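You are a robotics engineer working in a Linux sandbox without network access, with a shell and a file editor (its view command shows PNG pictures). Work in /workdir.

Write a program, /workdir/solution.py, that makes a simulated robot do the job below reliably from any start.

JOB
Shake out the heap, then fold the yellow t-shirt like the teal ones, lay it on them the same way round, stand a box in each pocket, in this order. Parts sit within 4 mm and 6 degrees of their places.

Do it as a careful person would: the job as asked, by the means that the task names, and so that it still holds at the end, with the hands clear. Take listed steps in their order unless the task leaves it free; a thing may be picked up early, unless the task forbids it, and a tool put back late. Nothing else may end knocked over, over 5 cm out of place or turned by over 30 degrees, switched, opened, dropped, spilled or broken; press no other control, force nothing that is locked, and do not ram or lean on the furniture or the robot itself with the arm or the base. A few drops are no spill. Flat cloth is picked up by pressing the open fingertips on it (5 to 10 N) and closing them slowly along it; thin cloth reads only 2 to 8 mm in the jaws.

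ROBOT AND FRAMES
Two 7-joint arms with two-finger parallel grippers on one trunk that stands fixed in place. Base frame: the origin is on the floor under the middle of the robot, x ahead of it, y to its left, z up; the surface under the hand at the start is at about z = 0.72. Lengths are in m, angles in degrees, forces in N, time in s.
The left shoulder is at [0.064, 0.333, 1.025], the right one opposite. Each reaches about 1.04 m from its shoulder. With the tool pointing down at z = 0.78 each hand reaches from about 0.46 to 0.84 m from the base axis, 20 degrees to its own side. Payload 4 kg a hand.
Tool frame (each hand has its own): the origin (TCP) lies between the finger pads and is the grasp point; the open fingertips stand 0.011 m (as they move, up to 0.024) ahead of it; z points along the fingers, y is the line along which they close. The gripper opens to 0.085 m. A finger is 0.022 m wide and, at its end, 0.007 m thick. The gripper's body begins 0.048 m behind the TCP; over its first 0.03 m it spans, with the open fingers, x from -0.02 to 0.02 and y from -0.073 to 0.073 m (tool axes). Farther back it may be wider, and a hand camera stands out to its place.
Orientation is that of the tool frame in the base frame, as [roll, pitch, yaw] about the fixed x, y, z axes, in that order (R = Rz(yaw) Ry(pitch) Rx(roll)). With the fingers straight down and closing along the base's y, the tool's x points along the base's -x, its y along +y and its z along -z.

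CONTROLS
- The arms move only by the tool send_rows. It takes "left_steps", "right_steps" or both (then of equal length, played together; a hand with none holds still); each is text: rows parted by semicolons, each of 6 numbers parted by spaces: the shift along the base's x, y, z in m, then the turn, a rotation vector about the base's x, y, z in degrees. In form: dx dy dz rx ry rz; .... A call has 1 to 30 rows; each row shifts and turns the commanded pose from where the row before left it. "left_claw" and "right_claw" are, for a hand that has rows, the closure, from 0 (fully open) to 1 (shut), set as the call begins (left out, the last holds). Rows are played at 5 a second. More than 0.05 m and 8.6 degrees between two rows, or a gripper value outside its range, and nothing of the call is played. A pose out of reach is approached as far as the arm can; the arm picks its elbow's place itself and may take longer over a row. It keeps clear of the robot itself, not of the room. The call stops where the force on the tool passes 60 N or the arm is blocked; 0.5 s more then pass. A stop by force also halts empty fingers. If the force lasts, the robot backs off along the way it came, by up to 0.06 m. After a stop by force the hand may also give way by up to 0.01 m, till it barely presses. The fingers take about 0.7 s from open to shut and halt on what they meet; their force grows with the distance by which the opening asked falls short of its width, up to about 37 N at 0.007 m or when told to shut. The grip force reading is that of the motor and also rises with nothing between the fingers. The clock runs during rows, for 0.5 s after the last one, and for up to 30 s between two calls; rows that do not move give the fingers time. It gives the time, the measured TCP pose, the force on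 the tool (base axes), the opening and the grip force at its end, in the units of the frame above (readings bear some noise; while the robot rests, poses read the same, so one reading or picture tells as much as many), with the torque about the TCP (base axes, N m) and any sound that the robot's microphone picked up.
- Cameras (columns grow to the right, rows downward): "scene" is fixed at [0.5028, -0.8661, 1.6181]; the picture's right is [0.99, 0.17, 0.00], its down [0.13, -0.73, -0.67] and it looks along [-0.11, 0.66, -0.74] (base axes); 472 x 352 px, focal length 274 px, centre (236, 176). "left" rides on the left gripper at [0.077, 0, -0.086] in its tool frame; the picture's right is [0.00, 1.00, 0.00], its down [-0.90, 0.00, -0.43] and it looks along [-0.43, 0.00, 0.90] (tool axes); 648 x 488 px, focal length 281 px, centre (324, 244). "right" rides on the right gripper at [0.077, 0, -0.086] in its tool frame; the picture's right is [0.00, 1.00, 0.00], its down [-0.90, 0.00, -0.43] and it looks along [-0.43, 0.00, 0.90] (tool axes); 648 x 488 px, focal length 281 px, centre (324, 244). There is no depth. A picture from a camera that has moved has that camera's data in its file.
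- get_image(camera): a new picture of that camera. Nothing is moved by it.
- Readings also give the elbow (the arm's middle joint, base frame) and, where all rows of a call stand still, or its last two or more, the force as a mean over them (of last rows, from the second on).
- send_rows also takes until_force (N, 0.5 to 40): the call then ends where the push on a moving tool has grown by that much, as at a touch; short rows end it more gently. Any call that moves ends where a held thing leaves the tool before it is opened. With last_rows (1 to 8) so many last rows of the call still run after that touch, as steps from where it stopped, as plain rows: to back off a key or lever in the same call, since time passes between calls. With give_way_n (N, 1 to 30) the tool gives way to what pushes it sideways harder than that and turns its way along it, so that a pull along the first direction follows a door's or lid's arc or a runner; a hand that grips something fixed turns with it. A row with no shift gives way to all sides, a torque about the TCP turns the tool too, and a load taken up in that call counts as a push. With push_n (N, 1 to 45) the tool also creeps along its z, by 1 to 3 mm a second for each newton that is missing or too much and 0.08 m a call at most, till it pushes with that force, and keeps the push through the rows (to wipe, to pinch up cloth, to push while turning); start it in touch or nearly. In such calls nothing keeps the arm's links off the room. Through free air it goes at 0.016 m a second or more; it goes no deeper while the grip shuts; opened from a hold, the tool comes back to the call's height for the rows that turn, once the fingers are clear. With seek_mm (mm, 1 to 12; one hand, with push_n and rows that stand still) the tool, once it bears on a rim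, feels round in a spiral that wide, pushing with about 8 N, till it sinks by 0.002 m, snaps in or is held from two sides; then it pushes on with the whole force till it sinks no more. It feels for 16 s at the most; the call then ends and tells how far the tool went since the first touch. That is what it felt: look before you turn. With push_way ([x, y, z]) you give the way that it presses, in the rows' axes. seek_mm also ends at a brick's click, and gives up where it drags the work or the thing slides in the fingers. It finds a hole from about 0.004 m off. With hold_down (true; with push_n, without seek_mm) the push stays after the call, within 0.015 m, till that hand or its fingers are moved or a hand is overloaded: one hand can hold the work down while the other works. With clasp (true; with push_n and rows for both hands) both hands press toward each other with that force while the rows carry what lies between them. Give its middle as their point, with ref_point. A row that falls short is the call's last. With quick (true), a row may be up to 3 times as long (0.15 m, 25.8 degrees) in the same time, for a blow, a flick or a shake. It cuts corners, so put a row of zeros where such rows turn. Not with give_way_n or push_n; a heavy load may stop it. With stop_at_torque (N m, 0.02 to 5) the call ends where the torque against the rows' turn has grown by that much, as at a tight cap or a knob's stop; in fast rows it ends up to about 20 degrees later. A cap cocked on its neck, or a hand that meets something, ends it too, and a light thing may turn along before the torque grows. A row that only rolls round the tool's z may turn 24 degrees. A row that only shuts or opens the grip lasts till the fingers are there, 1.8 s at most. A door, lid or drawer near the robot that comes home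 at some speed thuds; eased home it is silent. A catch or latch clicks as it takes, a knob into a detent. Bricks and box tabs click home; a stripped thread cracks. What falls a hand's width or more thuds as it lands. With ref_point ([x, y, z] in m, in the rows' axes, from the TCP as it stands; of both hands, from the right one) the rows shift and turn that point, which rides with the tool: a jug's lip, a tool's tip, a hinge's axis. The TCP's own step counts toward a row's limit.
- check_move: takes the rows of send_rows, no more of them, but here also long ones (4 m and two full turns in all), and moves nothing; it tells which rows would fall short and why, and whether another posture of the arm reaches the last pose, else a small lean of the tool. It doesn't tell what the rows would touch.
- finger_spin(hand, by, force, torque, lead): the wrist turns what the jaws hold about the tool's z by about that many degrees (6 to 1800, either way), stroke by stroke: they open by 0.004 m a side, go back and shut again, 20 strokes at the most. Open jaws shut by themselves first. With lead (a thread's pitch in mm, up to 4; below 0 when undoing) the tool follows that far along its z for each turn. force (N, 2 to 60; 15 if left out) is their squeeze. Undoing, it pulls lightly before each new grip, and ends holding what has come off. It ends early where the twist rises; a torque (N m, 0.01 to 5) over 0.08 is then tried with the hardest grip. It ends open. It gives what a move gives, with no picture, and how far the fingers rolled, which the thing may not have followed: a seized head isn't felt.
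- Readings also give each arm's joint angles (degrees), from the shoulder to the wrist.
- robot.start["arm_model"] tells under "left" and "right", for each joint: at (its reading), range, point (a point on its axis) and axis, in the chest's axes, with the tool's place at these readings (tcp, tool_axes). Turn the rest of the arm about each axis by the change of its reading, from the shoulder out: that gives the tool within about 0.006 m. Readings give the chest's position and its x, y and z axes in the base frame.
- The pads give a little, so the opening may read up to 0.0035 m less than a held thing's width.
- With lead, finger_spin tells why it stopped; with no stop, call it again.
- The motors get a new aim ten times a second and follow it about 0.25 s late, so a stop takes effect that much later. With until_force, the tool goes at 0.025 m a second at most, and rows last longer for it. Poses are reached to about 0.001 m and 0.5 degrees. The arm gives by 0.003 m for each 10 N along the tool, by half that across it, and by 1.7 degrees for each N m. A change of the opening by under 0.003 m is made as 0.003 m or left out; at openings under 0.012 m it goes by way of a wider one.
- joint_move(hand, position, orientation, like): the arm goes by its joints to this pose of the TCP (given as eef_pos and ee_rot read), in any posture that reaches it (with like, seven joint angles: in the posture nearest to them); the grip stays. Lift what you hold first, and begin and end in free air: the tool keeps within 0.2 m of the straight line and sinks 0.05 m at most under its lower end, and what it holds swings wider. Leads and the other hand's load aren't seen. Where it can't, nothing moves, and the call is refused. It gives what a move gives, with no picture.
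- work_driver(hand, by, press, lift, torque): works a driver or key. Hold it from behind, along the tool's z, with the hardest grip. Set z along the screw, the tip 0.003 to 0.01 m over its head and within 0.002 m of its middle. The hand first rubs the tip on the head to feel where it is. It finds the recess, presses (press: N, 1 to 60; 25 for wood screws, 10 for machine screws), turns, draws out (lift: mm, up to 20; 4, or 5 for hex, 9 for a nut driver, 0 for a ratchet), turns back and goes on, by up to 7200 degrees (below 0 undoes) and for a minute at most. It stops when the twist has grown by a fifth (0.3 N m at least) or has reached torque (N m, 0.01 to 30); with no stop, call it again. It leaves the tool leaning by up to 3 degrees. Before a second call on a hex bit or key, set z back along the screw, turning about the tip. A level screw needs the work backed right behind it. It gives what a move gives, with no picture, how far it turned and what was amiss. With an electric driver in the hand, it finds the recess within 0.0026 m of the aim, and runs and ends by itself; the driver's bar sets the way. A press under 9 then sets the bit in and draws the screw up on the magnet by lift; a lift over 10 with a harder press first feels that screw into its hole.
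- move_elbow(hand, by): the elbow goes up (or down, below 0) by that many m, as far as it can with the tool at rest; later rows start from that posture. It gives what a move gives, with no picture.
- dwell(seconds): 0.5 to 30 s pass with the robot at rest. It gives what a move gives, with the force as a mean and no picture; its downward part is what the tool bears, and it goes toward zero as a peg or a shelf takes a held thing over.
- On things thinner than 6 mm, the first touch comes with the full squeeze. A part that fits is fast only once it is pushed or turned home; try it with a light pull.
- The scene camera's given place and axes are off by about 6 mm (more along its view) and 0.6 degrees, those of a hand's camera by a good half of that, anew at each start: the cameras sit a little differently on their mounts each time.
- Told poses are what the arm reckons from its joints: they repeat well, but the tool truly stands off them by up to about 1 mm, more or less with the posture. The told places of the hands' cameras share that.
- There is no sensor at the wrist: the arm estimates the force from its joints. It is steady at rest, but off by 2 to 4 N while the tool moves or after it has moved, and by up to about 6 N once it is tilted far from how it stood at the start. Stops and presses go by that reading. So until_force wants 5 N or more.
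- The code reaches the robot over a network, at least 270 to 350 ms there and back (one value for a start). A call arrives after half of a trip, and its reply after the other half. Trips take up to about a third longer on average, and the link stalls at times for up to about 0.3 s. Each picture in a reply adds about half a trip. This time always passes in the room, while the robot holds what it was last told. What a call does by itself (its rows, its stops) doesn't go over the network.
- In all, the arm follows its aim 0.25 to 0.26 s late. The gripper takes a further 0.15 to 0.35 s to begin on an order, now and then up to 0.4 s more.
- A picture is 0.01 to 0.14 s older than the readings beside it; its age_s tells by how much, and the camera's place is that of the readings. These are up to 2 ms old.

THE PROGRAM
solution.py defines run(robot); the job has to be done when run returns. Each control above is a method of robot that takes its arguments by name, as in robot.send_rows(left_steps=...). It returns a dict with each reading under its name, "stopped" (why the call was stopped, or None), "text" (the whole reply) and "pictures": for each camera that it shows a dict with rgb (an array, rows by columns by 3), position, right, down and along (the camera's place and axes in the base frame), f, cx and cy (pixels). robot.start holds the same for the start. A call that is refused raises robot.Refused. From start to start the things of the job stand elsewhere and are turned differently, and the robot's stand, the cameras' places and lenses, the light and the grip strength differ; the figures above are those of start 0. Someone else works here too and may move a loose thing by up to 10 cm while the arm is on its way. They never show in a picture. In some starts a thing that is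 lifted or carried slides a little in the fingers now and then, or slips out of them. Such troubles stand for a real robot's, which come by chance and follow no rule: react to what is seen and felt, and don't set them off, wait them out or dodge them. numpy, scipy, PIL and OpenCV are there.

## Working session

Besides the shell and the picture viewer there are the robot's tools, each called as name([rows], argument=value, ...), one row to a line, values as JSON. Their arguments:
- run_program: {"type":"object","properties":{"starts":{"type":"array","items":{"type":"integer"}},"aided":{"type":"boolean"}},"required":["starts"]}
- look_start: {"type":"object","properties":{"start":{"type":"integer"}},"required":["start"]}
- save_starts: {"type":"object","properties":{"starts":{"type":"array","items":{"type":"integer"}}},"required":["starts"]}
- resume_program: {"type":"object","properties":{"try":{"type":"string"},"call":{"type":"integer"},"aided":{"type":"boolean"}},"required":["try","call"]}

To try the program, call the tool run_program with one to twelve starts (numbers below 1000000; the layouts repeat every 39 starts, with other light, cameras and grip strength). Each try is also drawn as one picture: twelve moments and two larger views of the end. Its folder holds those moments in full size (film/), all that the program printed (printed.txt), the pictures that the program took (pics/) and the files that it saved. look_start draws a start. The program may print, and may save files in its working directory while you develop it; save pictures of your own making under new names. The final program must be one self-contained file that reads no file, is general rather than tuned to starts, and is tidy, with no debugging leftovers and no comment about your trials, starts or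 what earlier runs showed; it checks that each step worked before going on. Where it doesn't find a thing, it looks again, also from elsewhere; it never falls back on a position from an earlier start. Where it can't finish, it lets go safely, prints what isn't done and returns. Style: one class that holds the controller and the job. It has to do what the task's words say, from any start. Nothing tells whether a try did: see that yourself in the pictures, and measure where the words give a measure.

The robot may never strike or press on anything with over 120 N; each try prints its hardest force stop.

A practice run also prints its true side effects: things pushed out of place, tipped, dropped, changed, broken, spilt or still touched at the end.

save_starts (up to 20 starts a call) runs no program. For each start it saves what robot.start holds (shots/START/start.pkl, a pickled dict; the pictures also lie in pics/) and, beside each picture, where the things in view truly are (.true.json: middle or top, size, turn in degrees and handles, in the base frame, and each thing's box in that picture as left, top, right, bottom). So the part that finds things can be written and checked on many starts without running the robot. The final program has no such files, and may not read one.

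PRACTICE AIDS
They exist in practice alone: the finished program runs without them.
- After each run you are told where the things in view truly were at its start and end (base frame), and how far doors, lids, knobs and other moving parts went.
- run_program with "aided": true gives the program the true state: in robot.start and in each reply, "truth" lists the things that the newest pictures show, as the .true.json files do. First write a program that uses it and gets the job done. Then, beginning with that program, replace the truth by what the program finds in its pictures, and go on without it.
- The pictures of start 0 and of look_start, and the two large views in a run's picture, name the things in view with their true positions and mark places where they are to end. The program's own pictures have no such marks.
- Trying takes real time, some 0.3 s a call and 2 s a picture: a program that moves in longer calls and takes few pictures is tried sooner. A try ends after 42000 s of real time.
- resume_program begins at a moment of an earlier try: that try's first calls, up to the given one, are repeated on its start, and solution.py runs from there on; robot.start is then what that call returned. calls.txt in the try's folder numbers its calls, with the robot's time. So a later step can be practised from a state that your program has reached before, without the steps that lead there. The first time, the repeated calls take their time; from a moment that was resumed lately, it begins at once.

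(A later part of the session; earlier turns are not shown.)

View /workdir/dev/a.png

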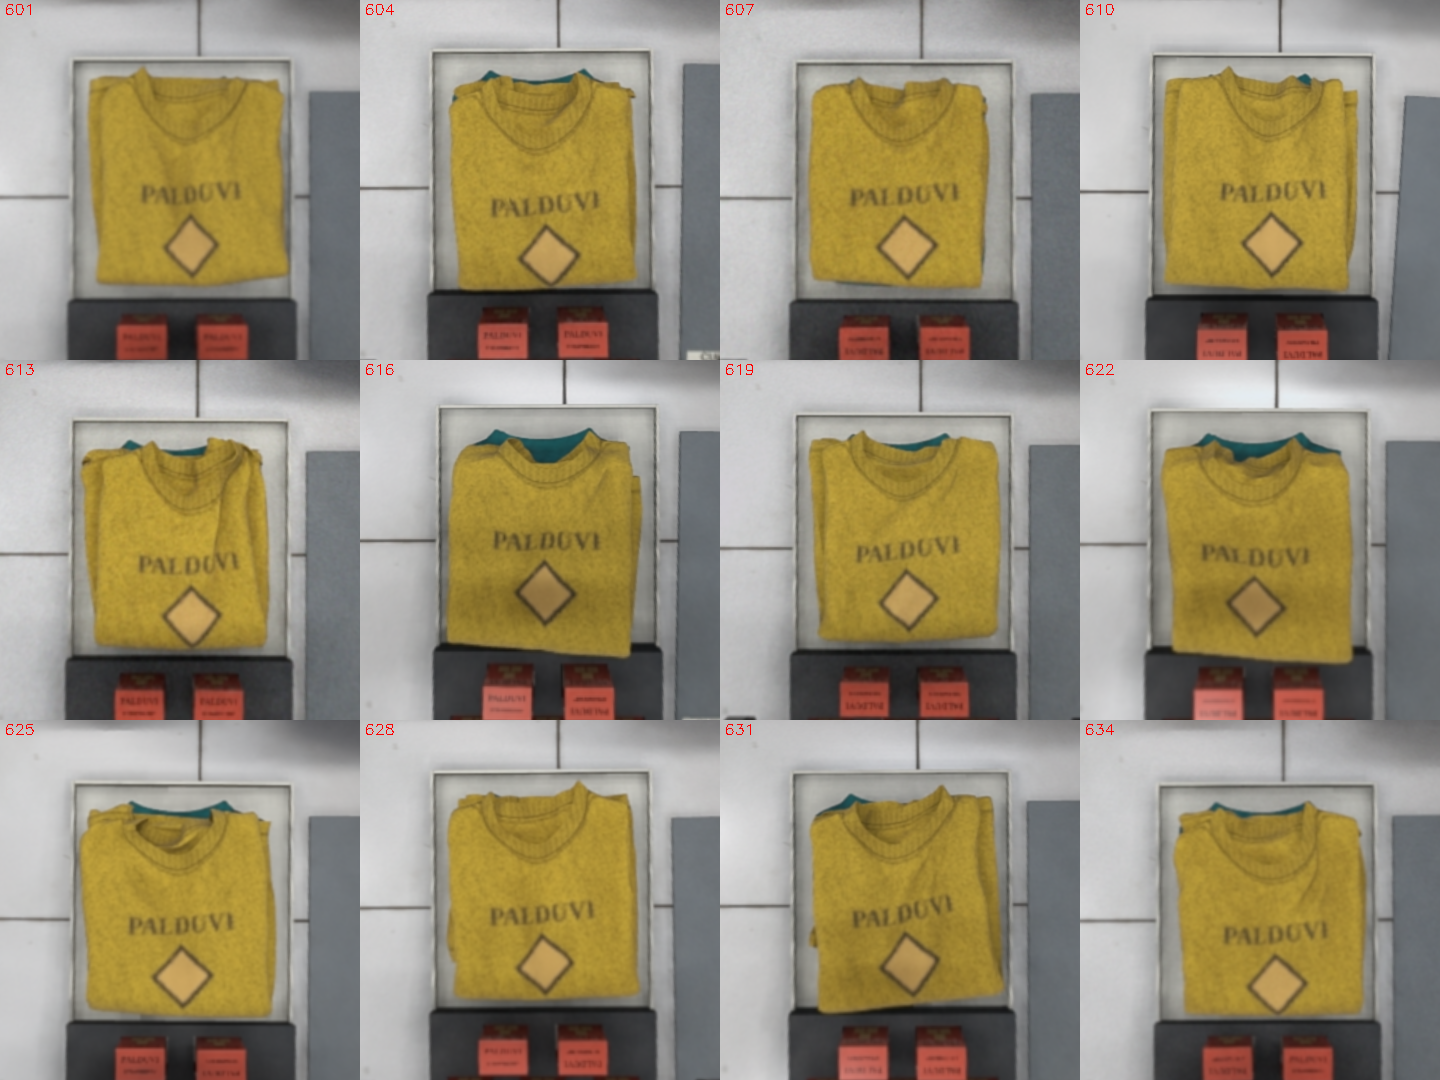

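View /workdir/runs/044_start631/film.png

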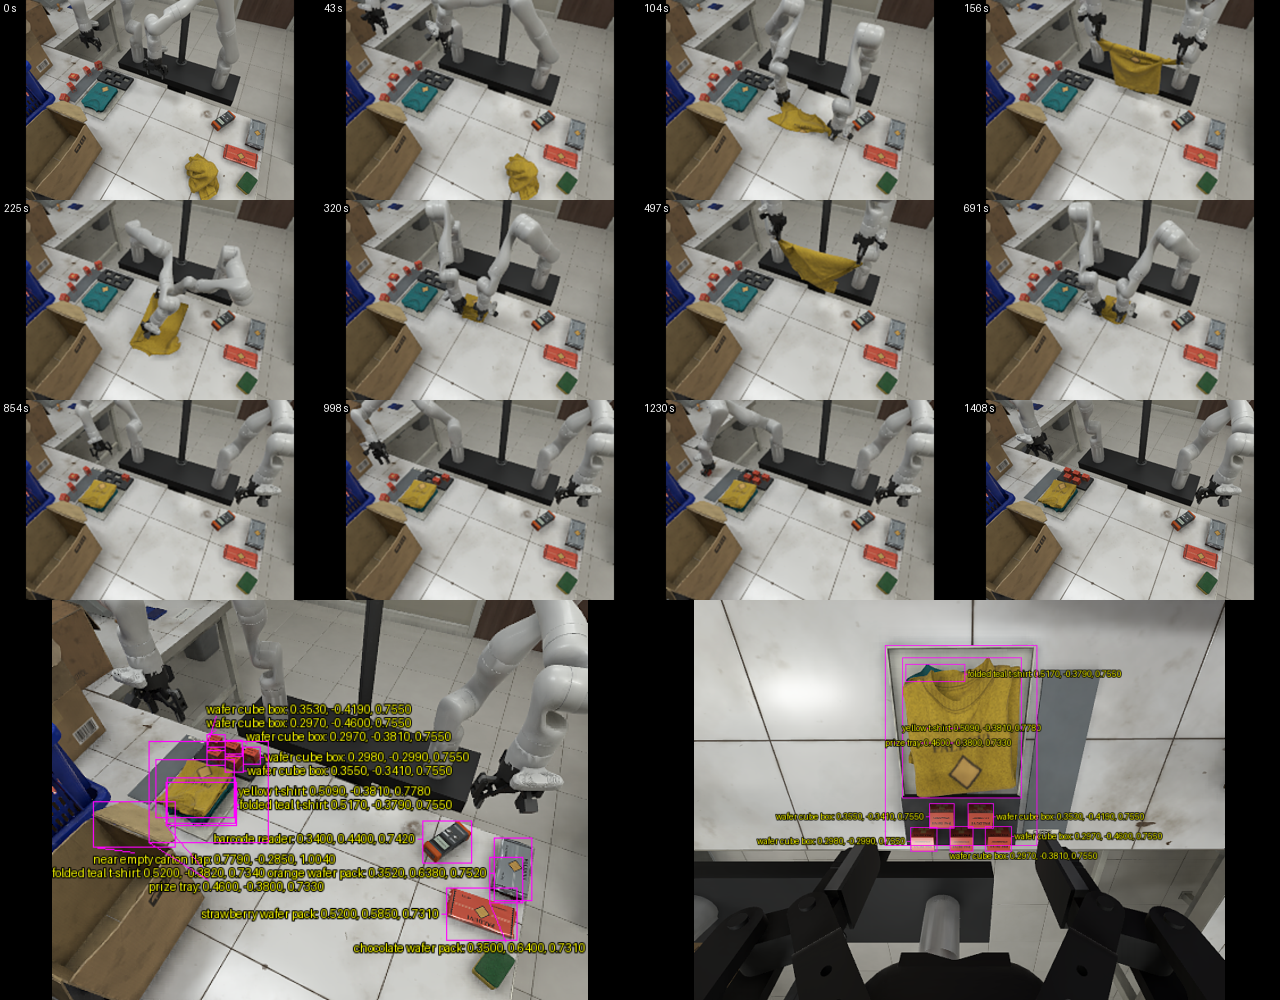

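View /workdir/runs/044_start622/film.png

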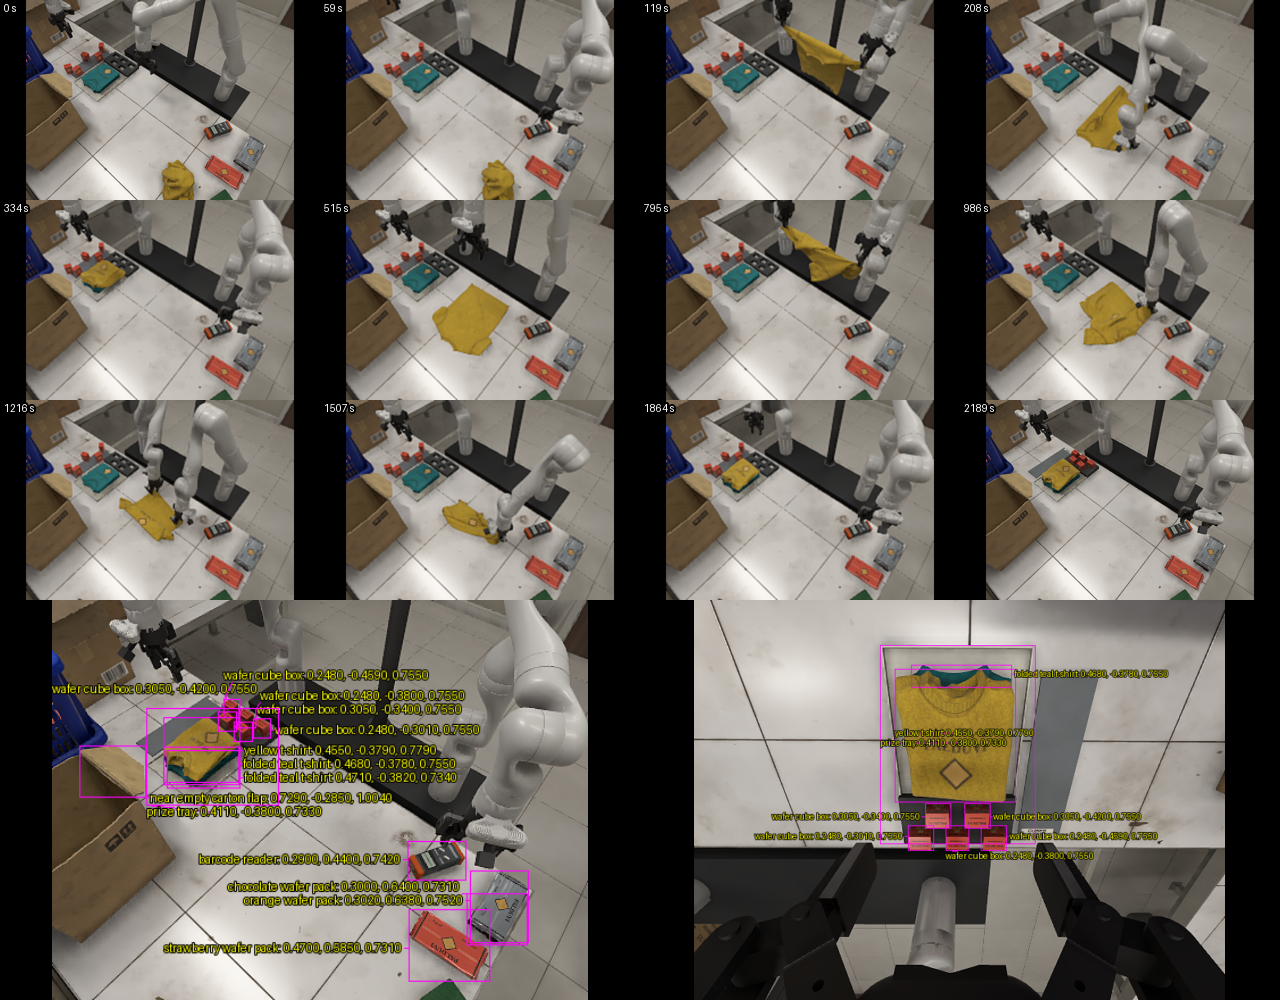

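```bash
cd /workdir; head -14 solution.py; grep -n "^class \|^def \|^import\|^from" solution.py; grep -n "print(" solution.py; echo leftovers:; grep -n -i "truth\|open(\|imwrite\|pickle\|np.load\|TODO\|debug\|layout\|trial\|run [0-9]\|start [0-9]" solution.py; cmp solution.py runs/044_start634/solution.py && echo unchanged
```

```text
"""Shake out and fold the yellow t-shirt, lay it on the teal pile, stand a box in each pocket."""
from itertools import product
from types import SimpleNamespace

import cv2
import numpy as np
from scipy import ndimage
from scipy.optimize import least_squares
from scipy.spatial.distance import cdist
from scipy.spatial.transform import Rotation

HANDS = ("left", "right")
SIDE = {"left": 1, "right": -1}
OTHER = {"left": "right", "right": "left"}
2:from itertools import product
3:from types import SimpleNamespace
5:import cv2
6:import numpy as np
7:from scipy import ndimage
8:from scipy.optimize import least_squares
9:from scipy.spatial.distance import cdist
10:from scipy.spatial.transform import Rotation
55:class Job:
1587:def run(robot):
789:                print(trouble)
1046:                print(trouble)
1531:            print(trouble)
1579:            print("done")
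1581:            print(f"not done: {left_to_do} ({trouble})")
leftovers:
unchanged
```

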